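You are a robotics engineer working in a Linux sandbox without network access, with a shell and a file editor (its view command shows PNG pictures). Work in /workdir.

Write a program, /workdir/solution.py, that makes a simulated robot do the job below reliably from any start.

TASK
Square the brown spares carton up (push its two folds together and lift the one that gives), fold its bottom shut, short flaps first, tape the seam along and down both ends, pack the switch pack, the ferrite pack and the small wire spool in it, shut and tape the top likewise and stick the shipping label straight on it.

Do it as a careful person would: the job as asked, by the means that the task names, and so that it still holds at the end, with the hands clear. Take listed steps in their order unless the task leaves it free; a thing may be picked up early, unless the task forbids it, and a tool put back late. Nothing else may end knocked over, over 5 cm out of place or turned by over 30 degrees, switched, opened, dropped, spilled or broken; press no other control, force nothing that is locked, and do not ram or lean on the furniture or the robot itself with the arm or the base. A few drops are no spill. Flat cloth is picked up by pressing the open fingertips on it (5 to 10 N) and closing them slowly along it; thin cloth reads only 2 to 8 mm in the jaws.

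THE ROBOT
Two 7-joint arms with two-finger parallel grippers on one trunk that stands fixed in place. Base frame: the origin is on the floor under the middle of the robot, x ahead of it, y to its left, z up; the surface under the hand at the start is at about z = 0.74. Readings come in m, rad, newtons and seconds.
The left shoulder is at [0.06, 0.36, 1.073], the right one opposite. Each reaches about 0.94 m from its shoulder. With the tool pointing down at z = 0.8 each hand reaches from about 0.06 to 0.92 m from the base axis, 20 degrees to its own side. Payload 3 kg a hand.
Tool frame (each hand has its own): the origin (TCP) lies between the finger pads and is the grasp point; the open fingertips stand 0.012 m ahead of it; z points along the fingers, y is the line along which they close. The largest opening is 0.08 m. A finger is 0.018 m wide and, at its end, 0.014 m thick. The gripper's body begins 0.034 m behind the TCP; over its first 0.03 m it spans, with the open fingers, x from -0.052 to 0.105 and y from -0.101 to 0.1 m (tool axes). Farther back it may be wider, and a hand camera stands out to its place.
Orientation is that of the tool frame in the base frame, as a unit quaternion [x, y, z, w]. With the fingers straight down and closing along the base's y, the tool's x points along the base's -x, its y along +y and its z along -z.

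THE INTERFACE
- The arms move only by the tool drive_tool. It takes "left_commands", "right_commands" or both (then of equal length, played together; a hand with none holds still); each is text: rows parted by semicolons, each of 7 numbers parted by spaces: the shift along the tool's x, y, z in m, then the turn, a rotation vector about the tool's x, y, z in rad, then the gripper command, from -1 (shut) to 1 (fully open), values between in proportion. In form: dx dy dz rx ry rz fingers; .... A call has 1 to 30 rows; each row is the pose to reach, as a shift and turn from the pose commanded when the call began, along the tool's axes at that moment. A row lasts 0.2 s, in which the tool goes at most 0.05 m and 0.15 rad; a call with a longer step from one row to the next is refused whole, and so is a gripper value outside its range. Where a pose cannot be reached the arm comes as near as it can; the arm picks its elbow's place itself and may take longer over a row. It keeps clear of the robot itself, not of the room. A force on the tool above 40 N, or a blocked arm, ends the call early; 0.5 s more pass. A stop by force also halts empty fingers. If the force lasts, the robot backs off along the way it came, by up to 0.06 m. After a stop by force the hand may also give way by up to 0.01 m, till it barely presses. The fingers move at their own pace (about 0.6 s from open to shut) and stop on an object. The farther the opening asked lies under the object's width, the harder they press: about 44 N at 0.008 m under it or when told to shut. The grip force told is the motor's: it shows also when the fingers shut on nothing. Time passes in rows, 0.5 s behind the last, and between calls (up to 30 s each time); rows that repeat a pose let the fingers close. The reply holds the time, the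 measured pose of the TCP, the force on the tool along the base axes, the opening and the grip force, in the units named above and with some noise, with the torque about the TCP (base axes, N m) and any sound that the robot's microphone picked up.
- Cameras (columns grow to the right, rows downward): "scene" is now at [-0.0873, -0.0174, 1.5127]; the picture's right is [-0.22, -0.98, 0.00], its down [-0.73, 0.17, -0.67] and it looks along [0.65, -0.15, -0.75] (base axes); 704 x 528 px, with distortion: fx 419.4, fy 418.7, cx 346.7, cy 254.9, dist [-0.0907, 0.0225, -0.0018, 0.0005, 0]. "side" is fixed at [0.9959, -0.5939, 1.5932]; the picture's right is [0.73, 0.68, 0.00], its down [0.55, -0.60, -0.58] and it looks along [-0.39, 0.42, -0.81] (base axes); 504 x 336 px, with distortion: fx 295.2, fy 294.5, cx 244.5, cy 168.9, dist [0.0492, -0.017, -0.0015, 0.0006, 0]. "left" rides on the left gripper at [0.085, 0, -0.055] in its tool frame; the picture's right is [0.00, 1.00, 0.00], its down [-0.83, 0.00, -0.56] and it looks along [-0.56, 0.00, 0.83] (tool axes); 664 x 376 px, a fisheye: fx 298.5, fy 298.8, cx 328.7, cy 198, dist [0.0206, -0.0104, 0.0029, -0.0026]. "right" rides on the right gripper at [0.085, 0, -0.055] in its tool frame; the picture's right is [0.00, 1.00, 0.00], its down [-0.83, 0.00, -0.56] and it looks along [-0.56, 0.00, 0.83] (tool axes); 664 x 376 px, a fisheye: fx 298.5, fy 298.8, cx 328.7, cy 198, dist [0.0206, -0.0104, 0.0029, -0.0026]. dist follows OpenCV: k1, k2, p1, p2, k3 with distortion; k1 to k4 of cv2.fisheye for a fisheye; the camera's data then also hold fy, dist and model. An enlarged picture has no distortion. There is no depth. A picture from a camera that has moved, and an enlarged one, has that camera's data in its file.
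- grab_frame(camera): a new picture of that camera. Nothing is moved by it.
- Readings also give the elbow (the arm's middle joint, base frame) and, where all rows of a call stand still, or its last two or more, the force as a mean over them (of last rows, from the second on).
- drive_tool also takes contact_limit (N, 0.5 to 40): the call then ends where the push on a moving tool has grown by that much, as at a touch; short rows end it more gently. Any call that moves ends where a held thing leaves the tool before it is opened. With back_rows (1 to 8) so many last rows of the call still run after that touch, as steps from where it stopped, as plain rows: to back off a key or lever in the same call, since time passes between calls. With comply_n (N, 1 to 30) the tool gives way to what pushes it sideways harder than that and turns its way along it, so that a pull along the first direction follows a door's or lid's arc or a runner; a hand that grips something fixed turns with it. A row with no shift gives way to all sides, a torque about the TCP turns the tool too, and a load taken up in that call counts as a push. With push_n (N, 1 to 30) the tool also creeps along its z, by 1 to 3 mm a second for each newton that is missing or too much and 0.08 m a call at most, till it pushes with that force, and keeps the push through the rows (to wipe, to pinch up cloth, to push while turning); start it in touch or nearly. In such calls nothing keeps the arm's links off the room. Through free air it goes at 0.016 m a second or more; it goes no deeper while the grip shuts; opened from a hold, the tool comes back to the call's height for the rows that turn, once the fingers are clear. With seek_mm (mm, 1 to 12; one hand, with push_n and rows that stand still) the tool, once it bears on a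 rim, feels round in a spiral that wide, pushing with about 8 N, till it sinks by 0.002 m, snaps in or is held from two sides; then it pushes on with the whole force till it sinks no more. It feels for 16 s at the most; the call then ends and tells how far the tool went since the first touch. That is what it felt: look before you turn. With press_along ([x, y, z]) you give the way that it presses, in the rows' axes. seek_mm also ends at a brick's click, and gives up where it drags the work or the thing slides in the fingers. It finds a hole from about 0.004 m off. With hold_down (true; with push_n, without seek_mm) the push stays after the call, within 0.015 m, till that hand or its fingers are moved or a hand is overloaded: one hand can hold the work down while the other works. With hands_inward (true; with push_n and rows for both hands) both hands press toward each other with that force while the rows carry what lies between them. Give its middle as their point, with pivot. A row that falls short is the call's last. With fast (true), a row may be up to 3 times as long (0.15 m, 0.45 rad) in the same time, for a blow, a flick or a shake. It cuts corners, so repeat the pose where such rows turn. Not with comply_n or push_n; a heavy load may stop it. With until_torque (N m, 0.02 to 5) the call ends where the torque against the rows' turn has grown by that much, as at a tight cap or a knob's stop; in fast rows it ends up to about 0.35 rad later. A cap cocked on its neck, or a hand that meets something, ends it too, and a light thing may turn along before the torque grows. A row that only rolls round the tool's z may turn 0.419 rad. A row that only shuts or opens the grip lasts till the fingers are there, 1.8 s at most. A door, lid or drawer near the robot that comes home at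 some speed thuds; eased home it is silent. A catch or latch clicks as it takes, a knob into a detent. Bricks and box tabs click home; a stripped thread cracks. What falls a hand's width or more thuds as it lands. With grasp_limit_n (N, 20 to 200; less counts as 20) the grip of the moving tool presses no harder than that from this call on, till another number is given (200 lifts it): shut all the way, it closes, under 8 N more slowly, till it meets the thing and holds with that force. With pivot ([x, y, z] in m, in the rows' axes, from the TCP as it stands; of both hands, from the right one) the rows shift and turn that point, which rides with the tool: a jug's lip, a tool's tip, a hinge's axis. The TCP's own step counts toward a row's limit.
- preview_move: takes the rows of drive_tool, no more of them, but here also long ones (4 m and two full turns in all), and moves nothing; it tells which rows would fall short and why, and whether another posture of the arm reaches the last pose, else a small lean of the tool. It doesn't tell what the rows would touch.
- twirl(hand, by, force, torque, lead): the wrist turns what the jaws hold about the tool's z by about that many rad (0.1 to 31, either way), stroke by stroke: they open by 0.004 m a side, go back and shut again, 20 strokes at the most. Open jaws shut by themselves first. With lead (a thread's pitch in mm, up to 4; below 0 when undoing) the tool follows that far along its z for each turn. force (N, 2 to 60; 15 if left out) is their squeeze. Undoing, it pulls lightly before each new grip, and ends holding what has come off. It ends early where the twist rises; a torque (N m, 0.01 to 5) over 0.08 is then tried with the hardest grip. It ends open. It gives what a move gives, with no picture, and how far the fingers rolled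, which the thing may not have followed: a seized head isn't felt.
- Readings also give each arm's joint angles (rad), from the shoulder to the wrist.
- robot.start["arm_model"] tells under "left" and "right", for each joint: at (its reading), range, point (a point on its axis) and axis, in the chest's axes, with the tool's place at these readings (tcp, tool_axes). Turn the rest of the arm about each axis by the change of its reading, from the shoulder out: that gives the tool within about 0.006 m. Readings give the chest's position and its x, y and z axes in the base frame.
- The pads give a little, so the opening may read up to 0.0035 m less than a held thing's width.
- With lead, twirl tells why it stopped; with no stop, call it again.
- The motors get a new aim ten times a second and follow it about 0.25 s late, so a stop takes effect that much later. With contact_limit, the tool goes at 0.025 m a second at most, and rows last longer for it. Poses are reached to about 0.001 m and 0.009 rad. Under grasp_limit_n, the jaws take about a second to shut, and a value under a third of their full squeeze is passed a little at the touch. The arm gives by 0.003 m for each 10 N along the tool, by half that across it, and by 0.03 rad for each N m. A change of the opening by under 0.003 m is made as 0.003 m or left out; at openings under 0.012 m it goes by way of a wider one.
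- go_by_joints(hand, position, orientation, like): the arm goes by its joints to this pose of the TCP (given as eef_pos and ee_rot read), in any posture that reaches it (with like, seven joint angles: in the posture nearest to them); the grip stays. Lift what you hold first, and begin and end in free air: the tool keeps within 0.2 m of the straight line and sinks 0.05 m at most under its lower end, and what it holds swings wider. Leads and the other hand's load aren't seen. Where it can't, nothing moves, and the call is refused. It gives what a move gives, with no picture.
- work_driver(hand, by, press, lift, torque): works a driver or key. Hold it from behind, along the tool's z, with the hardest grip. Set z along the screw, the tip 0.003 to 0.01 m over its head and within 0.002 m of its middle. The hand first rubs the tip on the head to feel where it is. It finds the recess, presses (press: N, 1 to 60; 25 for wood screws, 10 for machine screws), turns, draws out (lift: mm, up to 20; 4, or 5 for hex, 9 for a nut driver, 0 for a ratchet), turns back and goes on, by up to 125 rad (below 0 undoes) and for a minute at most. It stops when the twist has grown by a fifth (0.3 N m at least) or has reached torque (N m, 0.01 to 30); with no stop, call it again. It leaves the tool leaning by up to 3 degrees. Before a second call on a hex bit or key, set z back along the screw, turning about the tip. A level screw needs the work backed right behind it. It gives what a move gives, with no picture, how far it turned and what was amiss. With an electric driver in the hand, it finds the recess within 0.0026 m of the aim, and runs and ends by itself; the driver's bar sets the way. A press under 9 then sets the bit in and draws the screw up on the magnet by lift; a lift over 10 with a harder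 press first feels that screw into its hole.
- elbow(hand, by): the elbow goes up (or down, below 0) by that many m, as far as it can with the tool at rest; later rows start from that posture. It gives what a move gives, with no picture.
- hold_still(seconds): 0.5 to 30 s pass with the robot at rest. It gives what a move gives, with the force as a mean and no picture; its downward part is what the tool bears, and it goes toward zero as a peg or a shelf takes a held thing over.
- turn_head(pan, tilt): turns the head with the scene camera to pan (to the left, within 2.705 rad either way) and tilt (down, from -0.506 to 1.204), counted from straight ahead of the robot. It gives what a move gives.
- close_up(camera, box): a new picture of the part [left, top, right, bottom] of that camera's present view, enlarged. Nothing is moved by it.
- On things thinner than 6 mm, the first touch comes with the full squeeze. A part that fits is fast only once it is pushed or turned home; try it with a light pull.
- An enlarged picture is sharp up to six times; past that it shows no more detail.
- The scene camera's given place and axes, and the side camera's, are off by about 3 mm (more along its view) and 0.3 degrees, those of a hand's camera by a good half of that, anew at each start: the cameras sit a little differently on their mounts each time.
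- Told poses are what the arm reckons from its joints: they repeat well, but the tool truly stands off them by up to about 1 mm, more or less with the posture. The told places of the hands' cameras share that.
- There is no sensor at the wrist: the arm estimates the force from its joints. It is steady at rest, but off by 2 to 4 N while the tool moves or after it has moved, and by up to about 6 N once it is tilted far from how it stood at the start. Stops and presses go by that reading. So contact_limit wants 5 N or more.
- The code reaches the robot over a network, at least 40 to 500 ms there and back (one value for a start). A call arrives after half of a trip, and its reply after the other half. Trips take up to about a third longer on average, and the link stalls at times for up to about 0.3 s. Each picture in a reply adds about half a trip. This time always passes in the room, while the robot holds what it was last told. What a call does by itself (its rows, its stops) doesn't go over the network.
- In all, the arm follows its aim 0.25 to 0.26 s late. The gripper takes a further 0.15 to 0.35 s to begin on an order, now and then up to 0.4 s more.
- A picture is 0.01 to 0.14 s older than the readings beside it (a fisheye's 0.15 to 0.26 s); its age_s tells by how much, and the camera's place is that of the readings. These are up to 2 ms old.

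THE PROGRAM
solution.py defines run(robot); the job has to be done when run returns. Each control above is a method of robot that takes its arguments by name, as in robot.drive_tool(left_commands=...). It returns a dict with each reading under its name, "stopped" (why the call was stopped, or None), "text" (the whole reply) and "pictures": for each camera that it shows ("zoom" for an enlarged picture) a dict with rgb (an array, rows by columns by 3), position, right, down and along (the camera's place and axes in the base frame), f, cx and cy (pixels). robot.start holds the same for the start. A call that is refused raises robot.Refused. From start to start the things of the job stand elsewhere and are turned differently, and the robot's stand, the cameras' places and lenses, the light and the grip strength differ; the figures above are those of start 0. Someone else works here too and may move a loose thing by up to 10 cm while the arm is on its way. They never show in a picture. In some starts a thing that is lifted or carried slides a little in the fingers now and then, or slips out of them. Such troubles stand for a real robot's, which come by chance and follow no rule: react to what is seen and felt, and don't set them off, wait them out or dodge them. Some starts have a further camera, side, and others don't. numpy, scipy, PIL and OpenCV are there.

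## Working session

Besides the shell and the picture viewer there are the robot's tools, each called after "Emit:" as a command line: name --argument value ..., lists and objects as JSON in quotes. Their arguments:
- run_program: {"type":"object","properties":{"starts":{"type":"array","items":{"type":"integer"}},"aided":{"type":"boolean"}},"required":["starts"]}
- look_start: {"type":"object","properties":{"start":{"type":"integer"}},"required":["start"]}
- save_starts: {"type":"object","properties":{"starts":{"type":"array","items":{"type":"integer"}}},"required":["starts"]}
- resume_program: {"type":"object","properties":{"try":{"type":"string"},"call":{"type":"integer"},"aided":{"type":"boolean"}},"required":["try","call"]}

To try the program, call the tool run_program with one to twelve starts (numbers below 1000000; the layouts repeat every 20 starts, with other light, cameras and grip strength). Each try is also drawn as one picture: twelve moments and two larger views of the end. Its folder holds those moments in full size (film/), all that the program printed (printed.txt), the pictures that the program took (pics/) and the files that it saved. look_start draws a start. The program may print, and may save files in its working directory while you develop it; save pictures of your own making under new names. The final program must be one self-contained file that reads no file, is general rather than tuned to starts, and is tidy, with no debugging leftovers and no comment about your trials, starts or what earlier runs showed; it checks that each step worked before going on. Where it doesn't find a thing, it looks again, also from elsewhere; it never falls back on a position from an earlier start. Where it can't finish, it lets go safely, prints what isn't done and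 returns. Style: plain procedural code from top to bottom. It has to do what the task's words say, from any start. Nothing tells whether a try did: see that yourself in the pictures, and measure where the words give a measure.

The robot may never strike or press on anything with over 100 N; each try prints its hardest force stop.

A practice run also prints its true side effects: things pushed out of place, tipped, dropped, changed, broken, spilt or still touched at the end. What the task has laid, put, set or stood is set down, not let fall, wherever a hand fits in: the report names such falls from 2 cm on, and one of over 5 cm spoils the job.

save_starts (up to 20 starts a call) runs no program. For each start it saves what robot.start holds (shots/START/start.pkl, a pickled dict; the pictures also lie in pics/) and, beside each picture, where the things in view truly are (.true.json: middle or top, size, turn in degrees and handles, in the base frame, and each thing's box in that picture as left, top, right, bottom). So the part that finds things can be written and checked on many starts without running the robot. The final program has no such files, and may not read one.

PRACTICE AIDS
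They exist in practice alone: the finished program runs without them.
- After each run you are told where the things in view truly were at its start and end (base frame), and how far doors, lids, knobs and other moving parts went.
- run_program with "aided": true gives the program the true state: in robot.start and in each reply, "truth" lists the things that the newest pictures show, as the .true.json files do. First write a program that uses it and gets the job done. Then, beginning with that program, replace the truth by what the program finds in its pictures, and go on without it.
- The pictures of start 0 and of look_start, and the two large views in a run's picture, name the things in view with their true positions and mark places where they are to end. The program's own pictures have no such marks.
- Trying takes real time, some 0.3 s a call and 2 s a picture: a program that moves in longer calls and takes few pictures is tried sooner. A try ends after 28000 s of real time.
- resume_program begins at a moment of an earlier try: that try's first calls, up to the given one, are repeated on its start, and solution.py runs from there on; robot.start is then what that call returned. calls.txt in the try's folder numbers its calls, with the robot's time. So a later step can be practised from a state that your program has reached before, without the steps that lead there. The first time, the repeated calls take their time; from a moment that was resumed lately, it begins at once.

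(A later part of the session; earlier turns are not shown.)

```bash
cd /workdir && cat dev/p3_job.py
```

```text
# ---------------------------------------------------------------- setting the carton up

def fingertip_at(point, normal, axes, half_span=0.0):
    """The pose in which the nearest edge of the fingertips touches a surface at the point."""
    into = axes.T @ -normal
    return point - axes @ vec(0.008 * np.tanh(4 * into[0]), half_span * np.tanh(4 * into[1]), 0.012), axes


def on_flap(out, angle, radius, along=0.0):
    """A point on the outer face of an upper flap (0 degrees: upright, 90: shut) and the face's normal."""
    s, c = sincos(angle)
    if abs(out[0]) > 0.5:
        hinge = (box['rim'] - 0.004) * Z + out * HALF_LENGTH + along * Y
    else:
        hinge = box['rim'] * Z + out * HALF_WIDTH + along * X
    normal = c * out + s * Z
    return hinge + radius * (c * Z - s * out) + SKIN * normal, normal


def together(pose_for, *values):
    return {hand: [pose_for(hand, *np.atleast_1d(v)) for v in values] for hand in HANDS}


def joined(*goals):
    return {hand: sum((way[hand] for way in goals), []) for hand in goals[0]}


def survey():
    """Finds the carton and the tape gun, and picks a place for the work within the carton's own patch of table."""
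    box.update(foot=vec(0.57, -0.15, TABLE), axes=np.eye(3), top=0.02, flaps=[0] * 4)
    room['back'] = 0.75
    clear_away(*HANDS)
    put_box(find('carton', lying_carton, BROWN, vec(0.57, -0.15, 0, 2), 0.32, range(-36, 37, 6)))
    x, y = box['foot'][:2]
    near = np.clip(0.54, x - 0.06, x + 0.035)
    turn = np.interp(near, [0.485, 0.53, 0.57, 0.61], [24, 21, 12, 3])
    room.update(back=x + 0.275, start=vec(x, y), station=dict(foot=vec(near, max(y - 0.07, -0.27), TABLE), axes=rot(Z, turn)))
    room['tape gun'] = find('tape gun', *THINGS['tape gun'], vec(x + 0.04, y - 0.38, 0), 0.22, range(-48, 49, 8))


def slide(hand, top, axes, opening, by):
    """Draws a thing over the table with the fingertips on its top."""
    pose = top + 0.012 * Z, axes
    bring({hand: [up(pose, 0.08), pose, shifted(pose, by)]}, {hand: opening})
    move(hand, up(pose, 0.012), step=0.02)
    move(hand, up(pose, -0.01), contact_limit=5)
    move(hand, shifted(aim(hand), by), step=0.006, push_n=8)
    move(hand, up(aim(hand), 0.1))


def open_up():
    """Opens the flat carton, first drawing it off the tape gun's roll where a hand would not fit between them."""
    see_lying(2, 0.01)
    roll = vec(*room['tape gun'][:2], TABLE) + rot(Z, room['tape gun'][2]) @ vec(0.037, 0.009, 0)
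    gap = -0.314 - (roll - box['foot']) @ box['axes'][:, 1]
    if gap < 0.045:
        hand = 'left' if box['foot'][1] > -0.08 else 'right'
        clear_away(OTHER[hand])
        slide(hand, on_box(0, -0.075, 0.0105), box['axes'] @ lean(SIDE[hand] * Y), 0.2, box['axes'][:, 1] * (0.052 - gap))
        see_lying(2, 0.01)
    push_folds()
    see_lying(39, 10)


def push_folds():
    """Pushes the flat carton's two folds together and lifts the right one, which gives."""
    def edge(hand, y, z, degrees):
        axes = lean(SIDE[hand] * Y, degrees)
        return placed((vec(0, y, z) - axes @ vec(-0.0088, 0, 0.012), axes))

    def beside(hand, height):
        return edge(hand, 0.121, 0.004 + height, 6) if hand == 'left' else edge(hand, -0.271, 0.008 + height, 4)

    def at(hand, angle):
        s, c = sincos(angle)
        if hand == 'left':
            return edge(hand, 0.105 + np.interp(angle, [10, 40], [0, 0.003]) + max(0, 0.034 - 0.068 * c / max(s, 0.1)), 0.004, 6)
        return edge(hand, -0.105 - 0.15 * c - np.interp(angle, [10, 40], [0, 0.002]), 0.003 + 0.15 * s, 4)

    bring(joined(together(beside, 0.07, 0), together(at, 2, 45, 93)), {'left': -1, 'right': -1})
    go(together(beside, 0), step=0.015)
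    go(together(at, 2), step=0.004)
    play(together(at, *np.arange(3, 31, 1.5), *range(33, 94, 3), *range(88, 54, -5)))
    box['top'] = 0.15
    move('right', shifted(aim('right'), box['axes'] @ vec(0, -0.05, 0)), step=0.02)
    go({'left': [up(aim('left'), 0.2)], 'right': [up(aim('right'), 0.15)]})


def flap_pinch(hand, outward, shear, leaning=None):
    """The pose that holds the hand's own long flap, spread by outward, of the carton standing at that shear."""
    side = SIDE[hand]
    (s, c), (ss, cs) = sincos(outward), sincos(shear)
    point = vec(side * (HALF_WIDTH * cs - 0.085), side * (HALF_WIDTH * ss + 0.058 * s), HIGH_RIM + 0.058 * c)
    leaning = {'left': 30, 'right': 15}[hand] if leaning is None else leaning
    return placed((point, rot(X, -side * outward) @ lean(-side * X, leaning)))


def stand_up():
    """Takes the opened carton by its upper long flap and stands it on its top flaps."""
    shear, axes = box['shear'], box['axes']
    s, c = sincos(shear)
    pinch = on_box(-0.0455 - 0.057, 0.085 - 0.15 * c, 0.005 + 0.15 * s)
    pitched = [axes @ rot(Y, pitch - 90) @ lean(Y) for pitch in (45, 35, 60)]
    taking = [(pinch + axes @ vec(-0.05, 0.03, 0.10), pitched[0]), (pinch + axes @ vec(-0.05, 0, 0.005), pitched[1]),
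              (pinch, pitched[1]), (pinch + vec(0.02, 0, 0.08), pitched[1]), (pinch + vec(0.07, 0.03, 0.20), rot(Z, -30) @ pitched[2])]
    box.update(room['station'], rim=HIGH_RIM)
    standing = flap_pinch('left', 0, shear, 0)
    clear_away('right')
    bring({'left': taking + [up(standing, 0.065), standing]}, {'left': 0.5})
    move('left', taking[1])
    move('left', taking[2], step=0.02)
    note('at flap')
    move('left', taking[3], grip=-1, step=0.012)
    note('lifted')
    move('left', taking[4], up(standing, 0.065), step=0.03)
    move('left', up(standing, 0.012), step=0.02)
    note('hanging')
    move('left', up(standing, -0.015), contact_limit=5)
    set_grips({'left': 0.3})
    move('left', up(standing, 0.07), step=0.02)
    box.update(top=HIGH_RIM + FLAP, flaps=[0] * 4)
    note('standing')


def square_up():
    """Holds both long flaps and bends the carton past square, so that it springs back square."""
    see_standing(doubt=(10, 5, 5, 5, 5))
    shear = box['shear']
    holding = together(flap_pinch, (0, shear))
    bending = together(flap_pinch, *[(a, shear + 0.4 * a) for a in (10, 20, 30, 40)], *[(40, t) for t in range(75, 138, 10)], (40, 137))
    spreading = together(flap_pinch, *[(40, t) for t in range(130, 89, -10)], (30, 90), (20, 90))
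    over = {hand: [up(flap_pinch(hand, outward, shear), 0.065) for outward in (25, 0)] for hand in HANDS}
    bring(joined(over, holding, bending, spreading), {'left': 0.4, 'right': 0.4})
    go(joined(over, holding), step=0.02)
    set_grips({'left': -1, 'right': -1})
    note('pinched')
    go(bending, step=0.012)
    note('bent')
    go(spreading, step=0.012)
    set_grips({'left': -0.3, 'right': -0.3})
    go({hand: [back(aim(hand), 0.05), up(back(aim(hand), 0.05), 0.06)] for hand in HANDS})
    note('squared')
    see_standing(doubt=(8, 5, 5, 10, 10), shear=90, flaps=[0, 0, -20, -20])


# ---------------------------------------------------------------- folding the flaps

def crease_short_flaps():
    """Pushes both short flaps shut at once, so that the carton stays put; they spring half way back."""
    def at(hand, angle, lift=0.0):
        side = SIDE[hand]
        point, normal = on_flap(-side * X, angle, np.interp(angle, [0, 80], [0.062, 0.052]))
        return up(placed(fingertip_at(point, normal, lean(side * unit(vec(-1, 1, 0)), 35 if side > 0 else 8), 0.012)), lift)

    bring(together(at, (-15, 0.06), -15, 45, 90, (35, 0.06)), {'left': -1, 'right': -1})
    go(together(at, -15), step=0.02)
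    play(together(at, *range(-10, 91, 5), 90))
    go(together(at, 75, 55, 35), step=0.015)
    go(together(at, (35, 0.06)))
    see_standing(flaps=[48, 48, *box['flaps'][2:]])


def holder(u, v, height, yaw=0):
    """The left hand's pose with its open fingertips on the shut flaps."""
    return placed(fingertip_at(vec(u, v, box['rim'] + SKIN + height), Z, rot(Z, yaw) @ lean(Y, 45)))


def fold_long_flaps():
    """Folds the long flaps over the short ones; the left hand ends holding both of them down."""
    def at(hand, angle, out=0.0, lift=0.0):
        side = SIDE[hand]
        radius = np.interp(angle, [-50, 45, 90], [0.066, 0.056, 0.03 if side > 0 else 0.04])
        pose = fingertip_at(*on_flap(side * Y, angle, radius, -0.04 * side), lean(side * Y, 45 if side > 0 else 35))
        return placed(shifted(pose, vec(0, side * out, lift)))

    def on_short_flaps(height):
        axes = lean(-Y, 21, -X)
        return placed((vec(0.068, -0.042, box['rim'] - 0.002 + height) - axes @ vec(0, -0.03, 0.012), axes))

    wide = int(min(box['flaps'][2:])) - 12
    around = [placed((vec(0.04, -0.17, box['rim'] + 0.12), lean(-Y, 35))), at('right', wide, 0.03, 0.02), at('right', wide, 0.015)]
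    seam = holder(-0.045, 0, 0, 20)
    bring({'left': [at('left', wide, 0.05, 0.09), at('left', wide), at('left', 20)] + [at('left', 85)] * 5 + [seam, holder(-0.04, 0.06, 0)],
           'right': [on_short_flaps(0.08)] + [on_short_flaps(0)] * 3 + [on_short_flaps(0.09)] + around[:2] + [at('right', 85)] * 2 + around[:1]},
          {'left': 1, 'right': 0.5})
    move('right', on_short_flaps(0.02), step=0.015)
    move('right', on_short_flaps(-0.002), step=0.01)
    note('short flaps held')
    move('left', at('left', wide, 0.03, 0.01), at('left', wide, 0.015), step=0.025)
    play({'left': [at('left', angle) for angle in np.linspace(wide, 85, 30)]})
    bear_down('left', 6)
    note('left flap')
    move('right', on_short_flaps(0.09))
    move('right', *around, grip=0, step=0.03)
    play({'right': [at('right', angle) for angle in np.linspace(wide, 85, 30)]})
    bear_down('right', 6)
    note('right flap')
    move('left', holder(-0.04, 0.045, 0.004), holder(-0.04, 0.02, 0.008, 10), holder(-0.045, 0, 0.008, 20), holder(-0.045, 0, 0.002, 20), step=0.008)
    bear_down('left', 9)
    move('right', up(aim('right'), 0.01), shifted(aim('right'), box['axes'] @ vec(0, -0.05, 0.10)))
    box['top'] = box['rim'] + 0.01
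    note('taken over')
    see_standing(('right',), (3, 2, 2, 4, 4), flaps=[88] * 4)


# ---------------------------------------------------------------- taping

ROLLER = vec(0.1425, -0.051, -0.001)  # in the axes of the gun lying flat: x from handle to roller, z up
GUN_GRASP = vec(-0.046, -0.017, -0.0124), tool(-Z, Y)
END = HALF_LENGTH + SKIN + 0.012      # the roller's axis when it touches an end wall


def gun_at(u, height, tilt, v=0.0):
    """The hand's pose with the roller at that height over the rim; the handle leans toward the robot by tilt."""
    s, c = sincos(tilt)
    axes = np.stack([s * X - c * Z, c * X + s * Z, -Y], 1)
    point, hand_axes = state['gun grasp']
    return placed((vec(u, v, box['rim'] + height) + axes @ (point - ROLLER), axes @ hand_axes))


def gun_lying():
    x, y, turn = room['tape gun']
    return vec(x, y, TABLE + 0.029) + rot(Z, turn) @ state['gun grasp'][0], rot(Z, turn) @ state['gun grasp'][1]


def feel_in(pose_at, normal, newtons):
    """Steps the roller against a surface till it presses that hard; gives how far it then stands off."""
    move('right', pose_at(0.009), step=0.01)
    free = force('right')
    for gap in np.arange(0.003, -0.0125, -0.002):
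        move('right', pose_at(gap), step=0.005)
        note('feel %.3f %.1f' % (gap, (force('right') - free) @ normal), False)
        if (force('right') - free) @ normal > newtons:
            return gap
    raise RuntimeError('the roller did not meet the carton')


def take_gun():
    state['gun grasp'] = GUN_GRASP
    grasp = gun_lying()
    upright = [gun_at(0.12, 0.07, 0, -0.1), gun_at(END + 0.015, 0.04, -15)]
    bring({'right': [up(grasp, 0.12), grasp, up(grasp, 0.2)] + upright + [
        gun_at(END, -0.05, -15), gun_at(0.1, 0.014, -10), gun_at(0, 0.014, 0), gun_at(-0.095, 0.014, 30), gun_at(-END - 0.01, 0, 55),
        gun_at(-END - 0.01, -0.05, 55), gun_at(-END - 0.03, -0.05, 35), gun_at(-END - 0.03, 0.04, 30), gun_at(-0.05, 0.07, 0, -0.12),
        up(grasp, 0.2), grasp]}, {'right': 0.3})
    see_near('tape gun', 'right')
    move('right', up(gun_lying(), 0.06))
    see_near('tape gun', 'right')
    grasp = gun_lying()
    move('right', up(grasp, 0.05), up(grasp, 0.01), step=0.02)
    move('right', grasp, step=0.004)
    set_grips({'right': -1}, grasp_limit_n=200)
    move('right', up(grasp, 0.03), step=0.01)
    move('right', up(grasp, 0.2), *upright, step=0.03)
    note('gun upright')
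    see_gun_in_hand()


def lay_tape():
    """Sticks the tape on the far end wall, rolls it along the seam, presses it on the near wall and cuts it."""
    top, low = SKIN + 0.012, -0.05
    move('right', gun_at(END + 0.015, 0.02, -15))
    gap = feel_in(lambda g: gun_at(END + g, low, -15), box['axes'][:, 0], 5)
    move('right', gun_at(END + gap, -0.01, -15), gun_at(END + gap, top + 0.01, -15), gun_at(0.1, top + 0.014, -10), step=0.008)
    note('far wall', zoom=True)
    top += feel_in(lambda g: gun_at(0.1, top + g, -10), Z, 8)
    move('left', up(aim('left'), 0.015), step=0.008)
    move('left', holder(-0.04, 0.06, 0.015), holder(-0.04, 0.06, 0.002), step=0.015)
    bear_down('left', 9)
    move('right', gun_at(0, top, 0), gun_at(-0.095, top, 30), step=0.008)
    note('along', zoom=True)
    move('right', gun_at(-0.108, top, 35), gun_at(-END - 0.004, 0.017, 45), gun_at(-END - 0.01, 0, 55), gun_at(-END - 0.01, low, 55), step=0.008)
    gap = feel_in(lambda g: gun_at(-END - g, low, 55), -box['axes'][:, 0], 4)
    state['heard'] = ''
    for tilt in (46, 42, 38, 34, 30):
        move('right', gun_at(-END - gap - 0.002, low, tilt), step=0.005)
        note('cut %d' % tilt, False)
        if 'snap' in state['heard']:
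            break
    move('right', gun_at(-END - 0.03, low, tilt), step=0.008)
    move('right', gun_at(-END - 0.03, 0.04, 30), step=0.02)
    note('taped', zoom=True)


def put_gun_back():
    home = gun_lying()
    move('right', gun_at(-0.05, 0.07, 0, -0.12), up(home, 0.2), up(home, 0.02), step=0.04)
    move('right', home, step=0.005)
    set_grips({'right': 0.1})
    move('right', up(home, 0.15))
    move('left', up(aim('left'), 0.02), shifted(aim('left'), box['axes'] @ vec(0, 0.05, 0.1)))
    see_standing(doubt=(3, 2, 2, 4, 4), flaps=[90] * 4)


# ---------------------------------------------------------------- turning it over and packing

def turn_over():
    """Rolls the carton upright between the fingertips of both hands, with a new hold half way."""
    def at(hand, angle, height, lift, gap):
        out = SIDE[hand] * Y
        axes = lean(out, 78.001 + 24 * angle / 180)
        edge = np.sign(-axes[:, 0] @ out) * 0.0088
        point = vec(-0.04, 0, height - TALL / 2) + out * (HALF_WIDTH + SKIN + gap) - axes @ vec(edge, 0, 0.012)
        point += edge * unit(axes[:, 0] - out * (axes[:, 0] @ out))
        s, c = sincos(angle)
        middle = (abs(s) * (HALF_LENGTH + SKIN) + abs(c) * TALL / 2 + lift) * Z
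        return placed((rot(Y, angle) @ point + middle, rot(Y, angle) @ axes))

    high, low, squeeze = 0.15, 0.088, -0.003
    first = together(at, *[(angle, high, 0.015, squeeze) for angle in range(0, 91, 10)])
    second = together(at, *[(angle, low, 0.015, squeeze) for angle in range(90, 181, 10)])
    leaving = together(at, (180, low, 0, 0.01), (180, low, 0.03, 0.04), (180, low, 0.15, 0.06))
    bring(joined(together(at, (0, high, 0.1, 0.05), (0, high, 0, 0.04)), first, second, leaving), {'left': 1, 'right': 1})
    go(together(at, (0, high, 0, 0.04), (0, high, 0, 0.012)), step=0.03)
    go(together(at, (0, high, 0, squeeze)), step=0.005)
    note('squeezed')
    go(first, step=0.025)
    go(together(at, (90, high, -0.001, squeeze)), step=0.006)
    go(together(at, (90, high, 0, 0.008), (90, low, 0, 0.008)), step=0.012)
    go(together(at, (90, low, 0, squeeze)), step=0.005)
    go(second, step=0.025)
    go(together(at, (180, low, -0.001, squeeze)), step=0.006)
    go(leaving, step=0.02)
    see_standing(rim=LOW_RIM, top=TALL, shear=180 - box['shear'], flaps=[0] * 4)


def spread_long_flaps():
    def at(hand, angle, lift=0.0):
        out = SIDE[hand] * Y
        point, normal = on_flap(out, -angle, 0.056)
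        return up(placed(fingertip_at(point - 2 * SKIN * normal, -normal, lean(out, np.interp(angle, [0, 90], [22, 10])))), lift)

    bring(together(at, (-15, 0.08), -15, 45, 105, (55, 0.12)), {'left': -1, 'right': -1})
    go(together(at, -15), step=0.02)
    play(together(at, *range(-10, 106, 5), 105))
    go(together(at, 80, 55, (55, 0.12)), step=0.02)
    see_standing(flaps=[*box['flaps'][:2], -54, -54])


# Each thing's size, how deep it is gripped, its place along the carton and the hand's height there.
GOODS = {'switch pack': (vec(0.1, 0.052, 0.034), 0.010, 0.051, 0.068),
         'ferrite pack': (vec(0.09, 0.05, 0.032), 0.010, -0.056, 0.068),
         'small wire spool': (vec(0.054, 0.054, 0.032), 0.014, 0.051, 0.073)}


def grasp_of(name, turn, leaning):
    (x, y, own), (size, depth) = room[name], GOODS[name][:2]
    return vec(x, y, TABLE + size[2] - depth + 0.012), lean(rot(Z, own + turn) @ X, leaning)


def pack(name):
    size, _, along, height = GOODS[name]
    x, y = room['start']
    room['shipping label'] = find('shipping label', *THINGS['shipping label'], vec(x + 0.1, y + 0.33, 0), 0.2, range(-45, 46, 15))
    room[name] = find(name, *THINGS[name], vec(x, y + 0.26, 0), 0.22, range(0, 180, 15) if 'pack' in name else (0,))
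    label, facing = vec(*room['shipping label'][:2], TABLE), rot(Z, room['shipping label'][2])
    if 'spool' in name:
        room[name][2] = room['shipping label'][2]

    def inside(leaning):
        return placed((vec(along, 0, height + leaning / 3000), lean(-np.sign(along) * X, leaning)))

    def way(turn, leaning):
        grasp = grasp_of(name, turn, leaning)
        return [up(grasp, 0.12), grasp, up(grasp, 0.19), up(inside(leaning), 0.22 - height), inside(leaning)]

    options = itertools.product(HANDS, (0, 180), (0, 15) if along > 0 else (0,))
    hand, turn, leaning = min(options, key=lambda o: plan({o[0]: way(*o[1:])}, alone=True)[0] + 0.3 * (o[0] == 'right') + o[2] / 50)
    clear_away(OTHER[hand])
    point, axes = grasp_of(name, turn, 0)
    palm = (point + np.outer(np.linspace(-0.1, 0.1, 21), axes[:, 1]) - label) @ facing
    over = max(palm[abs(palm[:, 1]) < 0.09, 0], default=-1) + 0.08
    opening = (size[1] + 0.016) / 0.04 - 1
    bring({hand: way(turn, leaning)}, {hand: opening})
    see_near(name, hand)
    if 0 < over and palm[:, 0].min() < 0.1:
        slide(hand, vec(*room[name][:2], TABLE + size[2]), grasp_of(name, turn, 0)[1], -0.6, -facing[:, 0] * (over + 0.01))
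        room[name][:2] -= facing[:2, 0] * (over + 0.01)
        move(hand, up(grasp_of(name, turn, leaning), 0.12), grip=opening)
        see_near(name, hand)
    move(hand, up(grasp_of(name, turn, leaning), 0.05))
    see_near(name, hand)
    poses = way(turn, leaning)
    move(hand, up(poses[1], 0.04), poses[1], step=0.015)
    set_grips({hand: -1}, grasp_limit_n=20)
    note('gripped')
    move(hand, up(poses[1], 0.02), step=0.01)
    move(hand, *poses[2:4])
    move(hand, up(poses[4], 0.015), step=0.03)
    move(hand, poses[4], step=0.005)
    note('inside')
    set_grips({hand: opening})
    move(hand, poses[3])
    see_standing()
```

```bash
cd /workdir && cat dev/p2_vision.py && cat dev/aided.py dev/dbg.py dev/r1.py
```

```text
# ---------------------------------------------------------------- seeing
#
# A thing is a set of slabs (a centre and three half edges each) that follow from its values: x, y, turn, and
# for the carton its shear and flap angles. It is found by laying its outline on the colour edges in pictures.

BROWN, RED, BLUE, WHITE = vec(1, 0, -1), vec(0.7, -1.4, 0.7), vec(-1, 0, 1), vec(0.4, 0.4, 0.4)


def pictures_of(*cameras):
    pictures = [dict(call('grab_frame', camera=camera)['pictures'][camera], name=camera) for camera in cameras]
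    for picture in pictures:
        picture['log'] = np.log(cv2.GaussianBlur(picture['rgb'].astype(np.float32), (0, 0), 0.7) + 8)
    return pictures


def tint_at(picture, colour, points):
    """How strongly the picture shows the colour at the points; NaN where it does not show them."""
    x, y, z = np.moveaxis((points - picture['position']) @ np.array([picture[k] for k in ('right', 'down', 'along')]).T, -1, 0)
    off = np.hypot(x, y) + 1e-9
    angle, k = np.arctan2(off, z), picture['dist']
    if picture['model'] == 'fisheye':
        scale = angle * np.polyval([*k[::-1], 1], angle ** 2) / off
        x, y, shown = x * scale, y * scale, angle < 1.08
    else:
        x, y, shown = x / z, y / z, angle < 1
        r2 = x * x + y * y
        scale = np.polyval([k[4], k[1], k[0], 1], r2)
        x, y = x * scale + 2 * k[2] * x * y + k[3] * (r2 + 2 * x * x), y * scale + k[2] * (r2 + 2 * y * y) + 2 * k[3] * x * y
    columns, rows = np.where(shown, picture['cx'] + picture['f'] * x, -9), picture['cy'] + picture['fy'] * y
    return cv2.remap(picture['log'] @ np.float32(colour), np.float32(columns), np.float32(rows), cv2.INTER_LINEAR, borderValue=np.nan)


def block(centre, size, turn=0):
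    return [centre, *(rot(Z, turn) * size / 2).T]


def disc(centre, radius, height):
    return [block(centre, vec(2 * radius * 0.99, 2 * radius * 0.2, height), turn) for turn in np.arange(0, 180, 22.5)]


def on_table(slabs, values):
    slabs = np.array(slabs) @ rot(Z, values[2]).T
    slabs[:, 0] += (values[0], values[1], TABLE)
    return slabs


def carton_slabs(shear, upper, lower):
    """The carton about the middle of its walls; upper holds the angles of the near, far, left and right flap."""
    s, c = sincos(shear)
    slabs = []
    for (across, along, out, half), angle in zip([(-0.11 * X, 0.075 * vec(c, s, 0), vec(-s, c, 0), 0.042),
                                                  (0.11 * X, 0.075 * vec(c, s, 0), vec(s, -c, 0), 0.042),
                                                  (0.075 * vec(c, s, 0), 0.11 * X, Y, 0.0455),
                                                  (-0.075 * vec(c, s, 0), 0.11 * X, -Y, 0.0455)], upper):
        middle = across + SKIN * out
        slabs.append([middle, along, SKIN * out, half * Z])
        for end, (sf, cf) in ((Z, sincos(angle)), (-Z, sincos(lower))):
            tip = (cf * end - sf * out) * FLAP / 2
            slabs.append([middle + half * end + tip, along * 0.985, SKIN * (cf * out + sf * end), tip])
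    return np.array(slabs)


def lying_carton(values):
    s, c = sincos(values[3])
    slabs = carton_slabs(values[3], [0] * 4, 0) @ np.array([-Y, Z, -X])
    slabs[:, 0] += (0, -0.075 * c, 0.075 * s + 2 * SKIN)
    return on_table(slabs, values)


def standing_carton(values):
    slabs = carton_slabs(values[3], values[4:], 0 if box['rim'] == HIGH_RIM else 90)
    slabs[:, 0, 2] += box['rim'] - 0.0455
    return on_table(slabs, values)


def rigid(slabs):
    return lambda values: on_table(slabs, values)


THINGS = {'switch pack': (rigid([block(0.017 * Z, vec(0.1, 0.052, 0.034))]), WHITE),
          'ferrite pack': (rigid([block(0.016 * Z, vec(0.09, 0.05, 0.032))]), BLUE),
          'small wire spool': (rigid(disc(0.031 * Z, 0.027, 0.002)), WHITE),
          'shipping label': (rigid([block(0.075 * Z, vec(0.1, 0.07, 0.001))]), WHITE / 2.5),
          'tape gun': (rigid([block(vec(-0.0875, -0.017, 0.029), vec(0.131, 0.022, 0.034))] + disc(vec(0.037, 0.009, 0.053), 0.037, 0.002)), RED)}


def edge_marks(slabs):
    """Places along all edges: the slab's number, the edge's axis, and the shares of the slab's four vectors."""
    marks = []
    for number, axis in itertools.product(range(len(slabs)), range(3)):
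        count = int(np.linalg.norm(slabs[number, 1 + axis]) / 0.004)
        for share, a, b in itertools.product((2 * np.arange(count) + 1) / max(count, 1) - 1, (-1, 1), (-1, 1)):
            marks.append((number, axis, 1, *np.roll((share, a, b), axis)))
    marks = np.array(marks)
    return marks[:, 0].astype(int), marks[:, 1].astype(int), marks[:, 2:]


def marked(slabs, marks):
    return np.einsum('ij,ijk->ik', marks[2], slabs[marks[0]])


def covered(slabs, eye, points):
    """Whether the lines of sight through the points meet a slab."""
    inverse = np.linalg.inv(slabs[:, 1:])
    origin, ray = (eye - slabs[:, :1]) @ inverse, (points - eye) @ inverse + 1e-12
    a, b = (-1 - origin) / ray, (1 - origin) / ray
    return (np.minimum(a, b).max(2) < np.maximum(a, b).min(2)).any(0)


def outline(slabs, marks, eye):
    """The marks that lie on the thing's outline as seen from the eye: their numbers, places and outward normals."""
    points = marked(slabs, marks)
    normals = np.cross(slabs[marks[0], 1 + marks[1]], points - eye)
    normals /= np.linalg.norm(normals, axis=1, keepdims=True) + 1e-12
    sides = sum(covered(slabs, eye, points + step * normals) * -np.sign(step) for step in (-0.005, -0.0008, 0.0008, 0.007))
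    chosen = np.flatnonzero(abs(sides) == 2)
    return chosen, points[chosen], normals[chosen] * np.sign(sides[chosen, None])


def search(shape, colour, pictures, guess, span, turns=(0,), step=0.008):
    """The values at which the outline matches best, within span (x, y) of the guess and at the given turns."""
    shifts = np.array([(x, y, 0) for x in np.arange(-span[0], span[0] + 1e-6, step) for y in np.arange(-span[1], span[1] + 1e-6, step)])
    marks, best = edge_marks(shape(guess)), (-np.inf, guess)
    for turn in turns:
        values, score = guess + turn * np.eye(len(guess))[2], 0
        for picture in pictures:
            _, points, normals = (a[::1 + len(a) // 60] for a in outline(shape(values), marks, picture['position']))
            inner, outer = (tint_at(picture, colour, points + side * 0.8 * step * normals + shifts[:, None]) for side in (-1, 1))
            score = score + np.nan_to_num(np.interp(inner - outer, [-0.1, 0.3, 1.3, 1.7], [-0.1, 0.3, 0.3, 0.1]), nan=0.05).mean(1)
        if score.max() > best[0]:
            best = score.max(), values + np.r_[shifts[score.argmax(), :2], np.zeros(len(guess) - 2)]
    return best[1]


def fit(shape, colour, pictures, guess, spread):
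    """Refines the values and the cameras' small offsets; also gives the share of the outline that is matched."""
    marks, count = edge_marks(shape(guess)), len(guess)
    doubt = np.r_[spread, np.repeat([0.008 if p['name'] == 'scene' else 0.0018 for p in pictures], 3)]
    state_of_fit = np.zeros(len(doubt))
    for span in (0.02, 0.014, 0.009, 0.006, 0.004, 0.004):
        values, offsets = guess + (state_of_fit * doubt)[:count], (state_of_fit * doubt)[count:].reshape(-1, 3)
        slabs, rows, misses, shown = shape(values), [], [], 0
        slopes = np.stack([marked(shape(values + 0.01 * d) - slabs, marks) * 100 for d in np.diag(spread)], 1)
        for number, (picture, offset) in enumerate(zip(pictures, offsets)):
            chosen, points, normals = outline(slabs, marks, picture['position'])
            if not len(chosen):
                continue
            steps = np.linspace(-span, span, 41)
            across = (points + offset)[:, None] + steps[:, None] * normals[:, None]
            width = max(span / 6, 0.003 if picture['name'] == 'scene' else 0.001) * normals[:, None]
            drop = tint_at(picture, colour, across - width) - tint_at(picture, colour, across + width)
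            shown += np.isfinite(drop[:, 20]).sum()
            drop = np.nan_to_num(drop)
            peak = (np.minimum(drop, 0.35) + 0.2 * drop - 0.1 * (steps / span) ** 2).argmax(1)
            good = (drop[np.arange(len(peak)), peak] > 0.15) & (abs(peak - 20) < 20)
            row = np.zeros((len(peak), len(doubt)))
            row[:, :count] = np.einsum('ijk,ik->ij', slopes[chosen], normals)
            row[:, count + 3 * number:count + 3 * number + 3] = normals * doubt[count + 3 * number]
            rows.append(row[good])
            misses.append(steps[peak[good]])
        if not rows:
            return guess, 0.0
        rows, misses, change = np.vstack(rows), np.concatenate(misses), 0 * state_of_fit
        for tolerance in span * vec(1, 0.5, 0.3, 0.25, 0.25):
            weighted = rows.T / (1 + ((misses - rows @ change) / tolerance) ** 2) ** 2 / 0.003 ** 2
            change = np.linalg.solve(weighted @ rows + np.eye(len(doubt)), weighted @ misses - state_of_fit)
        state_of_fit = state_of_fit + change
    return guess + (state_of_fit * doubt)[:count], (abs(misses - rows @ change) < 0.002).sum() / max(shown, 20)


def look_for(shape, colour, guess, spread, cameras, span=0.0, turns=(0,), least=0.5):
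    """The thing's values, from a fit at the guess or else from a search around it; None where it is not seen."""
    pictures = pictures_of(*cameras)
    values, match = fit(shape, colour, pictures, guess, spread)
    if span and match < 0.8:
        found = search(shape, colour, pictures, guess, (span, span), turns, max(0.008, span / 25))
        values, match = max((values, match), fit(shape, colour, pictures, found, spread), key=lambda result: result[1])
    trace(shape, pictures, guess, values, match)
    return values if match > least else None


def face(point, aside=0.0):
    ahead = point - vec(-0.1, 0, 1.5)
    call('turn_head', pan=float(np.arctan2(ahead[1], ahead[0]) + aside), tilt=float(np.arctan2(-ahead[2], np.hypot(*ahead[:2]))))


def find(name, shape, colour, guess, span, turns):
    """Looks for a thing on the table from the head, then with the hands out of the way, then from a hand."""
    spread = np.r_[0.02, 0.02, 10, [0.01] * (len(guess) - 3)]
    hand = 'left' if guess[1] > -0.15 else 'right'
    for cameras in (['scene'], ['scene'], [hand]):
        if cameras == [hand]:
            bring({hand: [(vec(min(guess[0], 0.6) - 0.1, guess[1], 1.15), lean(-X))]})
        values = look_for(shape, colour, guess, spread, cameras, span, turns, 0.6)
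        if values is not None:
            return values
        clear_away(*HANDS)
        face(vec(*guess[:2], TABLE))
    raise RuntimeError('the %s was not found' % name)


def box_values():
    return vec(*box['foot'][:2], bearing(box['axes'][:, 0]), box['shear'], *box['flaps'])


def put_box(values):
    box.update(foot=vec(*values[:2], TABLE), axes=rot(Z, values[2]), shear=values[3])


def see_lying(shear, doubt):
    """Looks down on the flat or opened carton from over both folds."""
    box['top'] = 0.02 + 0.15 * sincos(shear)[0]
    bring({hand: [placed((vec(0, -0.075 + 0.17 * SIDE[hand], 0.26), lean(SIDE[hand] * Y)))] for hand in HANDS}, {'left': 1, 'right': 1})
    guess = np.r_[box_values()[:3], shear]
    values = look_for(lying_carton, BROWN, guess, vec(0.02, 0.02, 5, doubt), HANDS + ('scene',), 0.14, range(-30, 31, 6))
    if values is None:
        raise RuntimeError('the carton was not seen lying')
    put_box(values)


def see_standing(hands=HANDS, doubt=(3, 10, 10, 10, 10), **expected):
    """Looks down on the standing carton from its sides and from the head."""
    box.update(expected)
    bring({hand: [placed((vec(0, 0.12 * SIDE[hand], box['rim'] + 0.19), lean(SIDE[hand] * Y)))] for hand in hands}, dict.fromkeys(hands, 1))
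    values = look_for(standing_carton, BROWN, box_values(), vec(0.02, 0.02, 5, *doubt), hands + ('scene',), 0.14, range(-30, 31, 10))
    if values is None:
        raise RuntimeError('the carton was not seen standing')
    put_box(values)
    box['flaps'] = values[4:]


def see_near(name, hand):
    """Where the thing lies, seen from the hand over it."""
    values = look_for(*THINGS[name], room[name], vec(0.02, 0.02, 10), [hand], 0.06, range(-20, 21, 10))
    if values is None:
        raise RuntimeError('the %s is not where it was' % name)
    shift, room[name] = np.linalg.norm((values - room[name])[:2]), values
    return shift


# ---- truth-based stand-ins for the vision (dev only)
def see_gun_in_hand():
    m=handle_tilt(call('grab_frame',camera='right')['pictures']['right']); print('  tilt',m)
    if m is not None:
        p,R=GUN_GRASP; state['gun grasp']=vec(p[0],p[1],0.0116+m[1]*np.cos(np.radians(m[0]))),R@rot(Y,-m[0])
def rays(pic,uv):
    uv=np.atleast_2d(np.asarray(uv,float)); x=(uv[:,0]-pic['cx'])/pic['f']; y=(uv[:,1]-pic['cy'])/pic.get('fy',pic['f']); d=pic.get('dist')
    if pic.get('model')=='fisheye':
        td=np.hypot(x,y)+1e-12; t=td.copy()
        for i in range(12): t=td/(1+d[0]*t**2+d[1]*t**4+d[2]*t**6+d[3]*t**8)
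        c=np.stack([x/td*np.sin(t),y/td*np.sin(t),np.cos(t)],1)
    else:
        if d is not None:
            x0,y0=x,y
            for i in range(12):
                r2=x*x+y*y; k=1+d[0]*r2+d[1]*r2**2+d[4]*r2**3
                x,y=(x0-2*d[2]*x*y-d[3]*(r2+2*x*x))/k,(y0-d[2]*(r2+2*y*y)-2*d[3]*x*y)/k
        c=np.stack([x,y,np.ones_like(x)],1); c/=np.linalg.norm(c,axis=1)[:,None]
    return c@np.array([pic['right'],pic['down'],pic['along']])
def handle_tilt(pic):
    im=cv2.blur(pic['rgb'].astype(float),(3,3)); red=(im[...,0]>1.45*im[...,1])&(im[...,0]>1.45*im[...,2])&(im[...,1]<1.25*im[...,2]+8)
    Ct=np.array([[0,1,0],[-0.8267,0,-0.5627],[-0.5627,0,0.8267]]); Cw=np.array([pic['right'],pic['down'],pic['along']]); pts=[]; c=int(pic['cx'])
    for v in range(70,270,6):
        if not red[v,c] or red[v,c:].all() or red[v,:c].all(): continue
        u1=c+np.argmin(red[v,c:]); u0=c-np.argmin(red[v,c::-1])
        if u1-u0<30: continue
        a,b=rays(pic,[(u0+0.5,v),(u1-0.5,v)])@Cw.T@Ct
        a,b=a/np.hypot(a[0],a[2]),b/np.hypot(b[0],b[2]); s=0.022/(b[1]-a[1]); pts.append(vec(0.085,0,-0.055)+s*(a+b)/2)
    if len(pts)<8: return None
    pts=np.array(pts); k,z0=np.polyfit(pts[:,0],pts[:,2],1)
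    return np.round([-np.degrees(np.arctan(k)),z0,np.std(pts[:,2]-k*pts[:,0]-z0),pts[:,1].mean()],4)
def proj(pic,P):
    P=np.atleast_2d(P)-pic['position']
    c=np.stack([P@pic['right'],P@pic['down'],P@pic['along']],-1)
    fx=pic['f']; fy=pic.get('fy',fx); d=pic.get('dist')
    if pic.get('model')=='fisheye':
        r=np.hypot(c[...,0],c[...,1])+1e-12; t=np.arctan2(r,c[...,2])
        td=t*(1+d[0]*t**2+d[1]*t**4+d[2]*t**6+d[3]*t**8)
        x,y=c[...,0]/r*td,c[...,1]/r*td
    else:
        x,y=c[...,0]/c[...,2],c[...,1]/c[...,2]
        if d is not None:
            r2=x*x+y*y; k=1+d[0]*r2+d[1]*r2**2+d[4]*r2**3
            x,y=x*k+2*d[2]*x*y+d[3]*(r2+2*x*x), y*k+d[2]*(r2+2*y*y)+2*d[3]*x*y
    return np.stack([pic['cx']+fx*x,pic['cy']+fy*y],-1)


# ---- dev only: logging and resuming
import pickle, time
np.set_printoptions(precision=4, suppress=True, linewidth=170)
_print=print
def print(*a,**k):
    if D.get('dry'): return _print(*a,**k)
    with open('log.txt','a') as f: _print(*a,**k,file=f)
RESUME=None; D={'n':0,'log':{},'T':{}}
_call=call
def keep():
    D['log'][D['n']]=pickle.dumps(({k:v for k,v in state.items() if k not in('robot','reply')},room,box))
    if not D.get('dry'): pickle.dump(D['log'],open('states.pkl','wb'))
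def call(name,**k):
    keep()
    r=_call(name,**k); D['n']+=1; keep()
    if name!='grab_frame': D['T']={}
    D['T'].update({t['name']:t for t in r.get('truth',[])})
    extra=[l[:250] for l in r['text'].split('\n') if l and not l.startswith(('clock','left_','right_','chest','head pan','stops so far')) and 'as much as was asked' not in l and 'joints allow' not in l]
    if extra and name not in('grab_frame','close_up'): print('   >>#%d'%D['n'],extra)
    if not D.get('dry'): open('joints.txt','a').write(repr((D['n'],name,state['reply']['clock'],state['reply']['left_joint angles'],state['reply']['right_joint angles']))+'\n')
    return r
_plan=plan
def plan(goals,alone=False):
    r=_plan(goals,alone)
    if not alone:
        import inspect; who=inspect.stack()[2].function; D.setdefault('costs',[]).append((who,r[0],sum(v is not None for v in r[1].values())))
        print('  plan %s %.2f'%(who,r[0]),{h[0]:None if q is None else q.round(2) for h,q in r[1].items() if h in goals})
    return r
def note(tag,look=True,zoom=False):
    r=state['reply']; s=''
    if look and not D.get('dry'):
        g=call('grab_frame',camera='scene'); T={t['name']:t for t in g.get('truth',[])}; c=T.get('brown spares carton')
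        s=str(c and (c['centre'],c['yaw'],c['tilt']))+' '+' '.join('%s=%.0f'%(''.join(w[0] for w in n[20:].replace(' flap','').split()),t['now']) for n,t in sorted(T.items()) if 'now' in t and 'carton' in n)
        if zoom: shot('side' if 'side' in D['cams'] else 'scene',on_box(0.05,0,box['rim']),60)
    f=lambda h:'%s %s w%.4f'%(np.array(r[h+'_eef_pos']),np.array(r[h+'_ft_force']),r[h+'_width'])
    print('#%d %s t=%.0f L'%(D['n'],tag,r['clock']),f('left'),'R',f('right'),s)
def shot(cam,P,half):
    pic=call('grab_frame',camera=cam)['pictures'][cam]; u,v=proj(pic,P)[0]; H,W=pic['rgb'].shape[:2]
    return call('close_up',camera=cam,box=[int(max(0,u-half)),int(max(0,v-half)),int(min(W,u+half)),int(min(H,v+half))])
def begin(robot):
    state.update(robot=robot,reply=robot.start,heard='',load=0,limits=np.array(LIMITS))
    state['aim']={h:pose_of(h) for h in HANDS}; state['grip']={h:1 for h in HANDS}; D['cams']=['side']
    if RESUME:
        st=pickle.load(open('/workdir/runs/%s/states.pkl'%RESUME[0],'rb')); D['n']=RESUME[1]; D['log']={k:v for k,v in st.items() if k<=RESUME[1]}
        a,b,c=pickle.loads(st[RESUME[1]])
        if 'aim' in a: state.update(a); room.update(b); box.update(c)
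        else: state['aim'],state['grip']=a,b; box.update(foot=c['c'],axes=c['B'],rim=c['rim'])
    else: D['cams']=list(robot.start['pictures'])
LIMITS=[[-2.86234, 2.86234], [-1.72788, 1.72788], [-2.86234, 2.86234], [0.10472, 3.03687], [-2.86234, 2.86234], [-0.57596, 3.12414], [-3.64774, 2.07694]]

def true_values(shape):
    T=D['T']; C='brown spares carton'
    try:
        if shape is lying_carton: c=T[C]; return vec(*c['centre'][:2],c['yaw']+90,T[C+' left wall']['now'])
        if shape is standing_carton:
            w=T.get(C+' left wall') or T[C+' right wall']; sh=w['now']; c=T[C]; e='bottom' if box['rim']>0.1 else 'top'
            yaw=bearing(box['axes'][:,0]); yaw+=wrap(c['yaw']-yaw,180); s,k=sincos(sh if e=='bottom' else 180-sh)
            o=vec(*c['centre'])+rot(Z,yaw)@vec(0.075*k,0.075*s+SKIN,0)
            return vec(*o[:2],yaw,sh if e=='bottom' else 180-sh,*[T.get('%s %s %s flap'%(C,w,e),{}).get('now',np.nan) for w in (('left','right') if e=='bottom' else ('right','left'))+('back','front')])
        n=[n for n in THINGS if THINGS[n][0] is shape][0]; t=T['red '+n if 'gun' in n else n]
        return vec(*t['centre'][:2],t['yaw']+90*('label' in n))
    except KeyError: return None
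def trace(shape,pictures,guess,values,match):
    n=([n for n in THINGS if THINGS[n][0] is shape] or [shape.__name__])[0]; t=true_values(shape); s=''
    if t is not None:
        e=values-t; e[:2]*=1000; e[2]=0 if 'spool' in n else wrap(e[2],180); s='ERR '+' '.join('%.1f'%v for v in e)
    print('  see#%d %s %s q%.2f'%(D['n'],n,''.join(p['name'][0] for p in pictures),match),'(%.3f %.3f)'%tuple(values[:2]),' '.join('%.0f'%v for v in values[2:]),s)
    D.setdefault('looks',[]).append(dict(n=D['n'],name=n,cams=[p['name'] for p in pictures],pos=[p['position'] for p in pictures],guess=guess,values=values,match=match,truth=t,rim=box.get('rim'),T=D['T']))
    pickle.dump(D['looks'],open('looks.pkl','wb'))


def S(f,*a):
    def g():
        print('== %s #%d'%(f.__name__,D['n'])); f(*a)
    return g
shut=[S(crease_short_flaps),S(fold_long_flaps),S(take_gun),S(lay_tape),S(put_gun_back)]
STEPS=[S(survey),S(open_up),S(stand_up),S(square_up),S(spread_long_flaps)]+shut+[S(turn_over),S(spread_long_flaps)]+[S(pack,n) for n in GOODS]+shut
FIRST,LAST=0,99
def run(robot):
    begin(robot)
    try:
        for i,f in list(enumerate(STEPS))[FIRST:LAST]: print(i,end=' '); f()
        note('end')
    except Exception as e:
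        import traceback; print(traceback.format_exc()[-700:]); _print('FAILED at step',i,repr(e)[:200]); note('fail')
```

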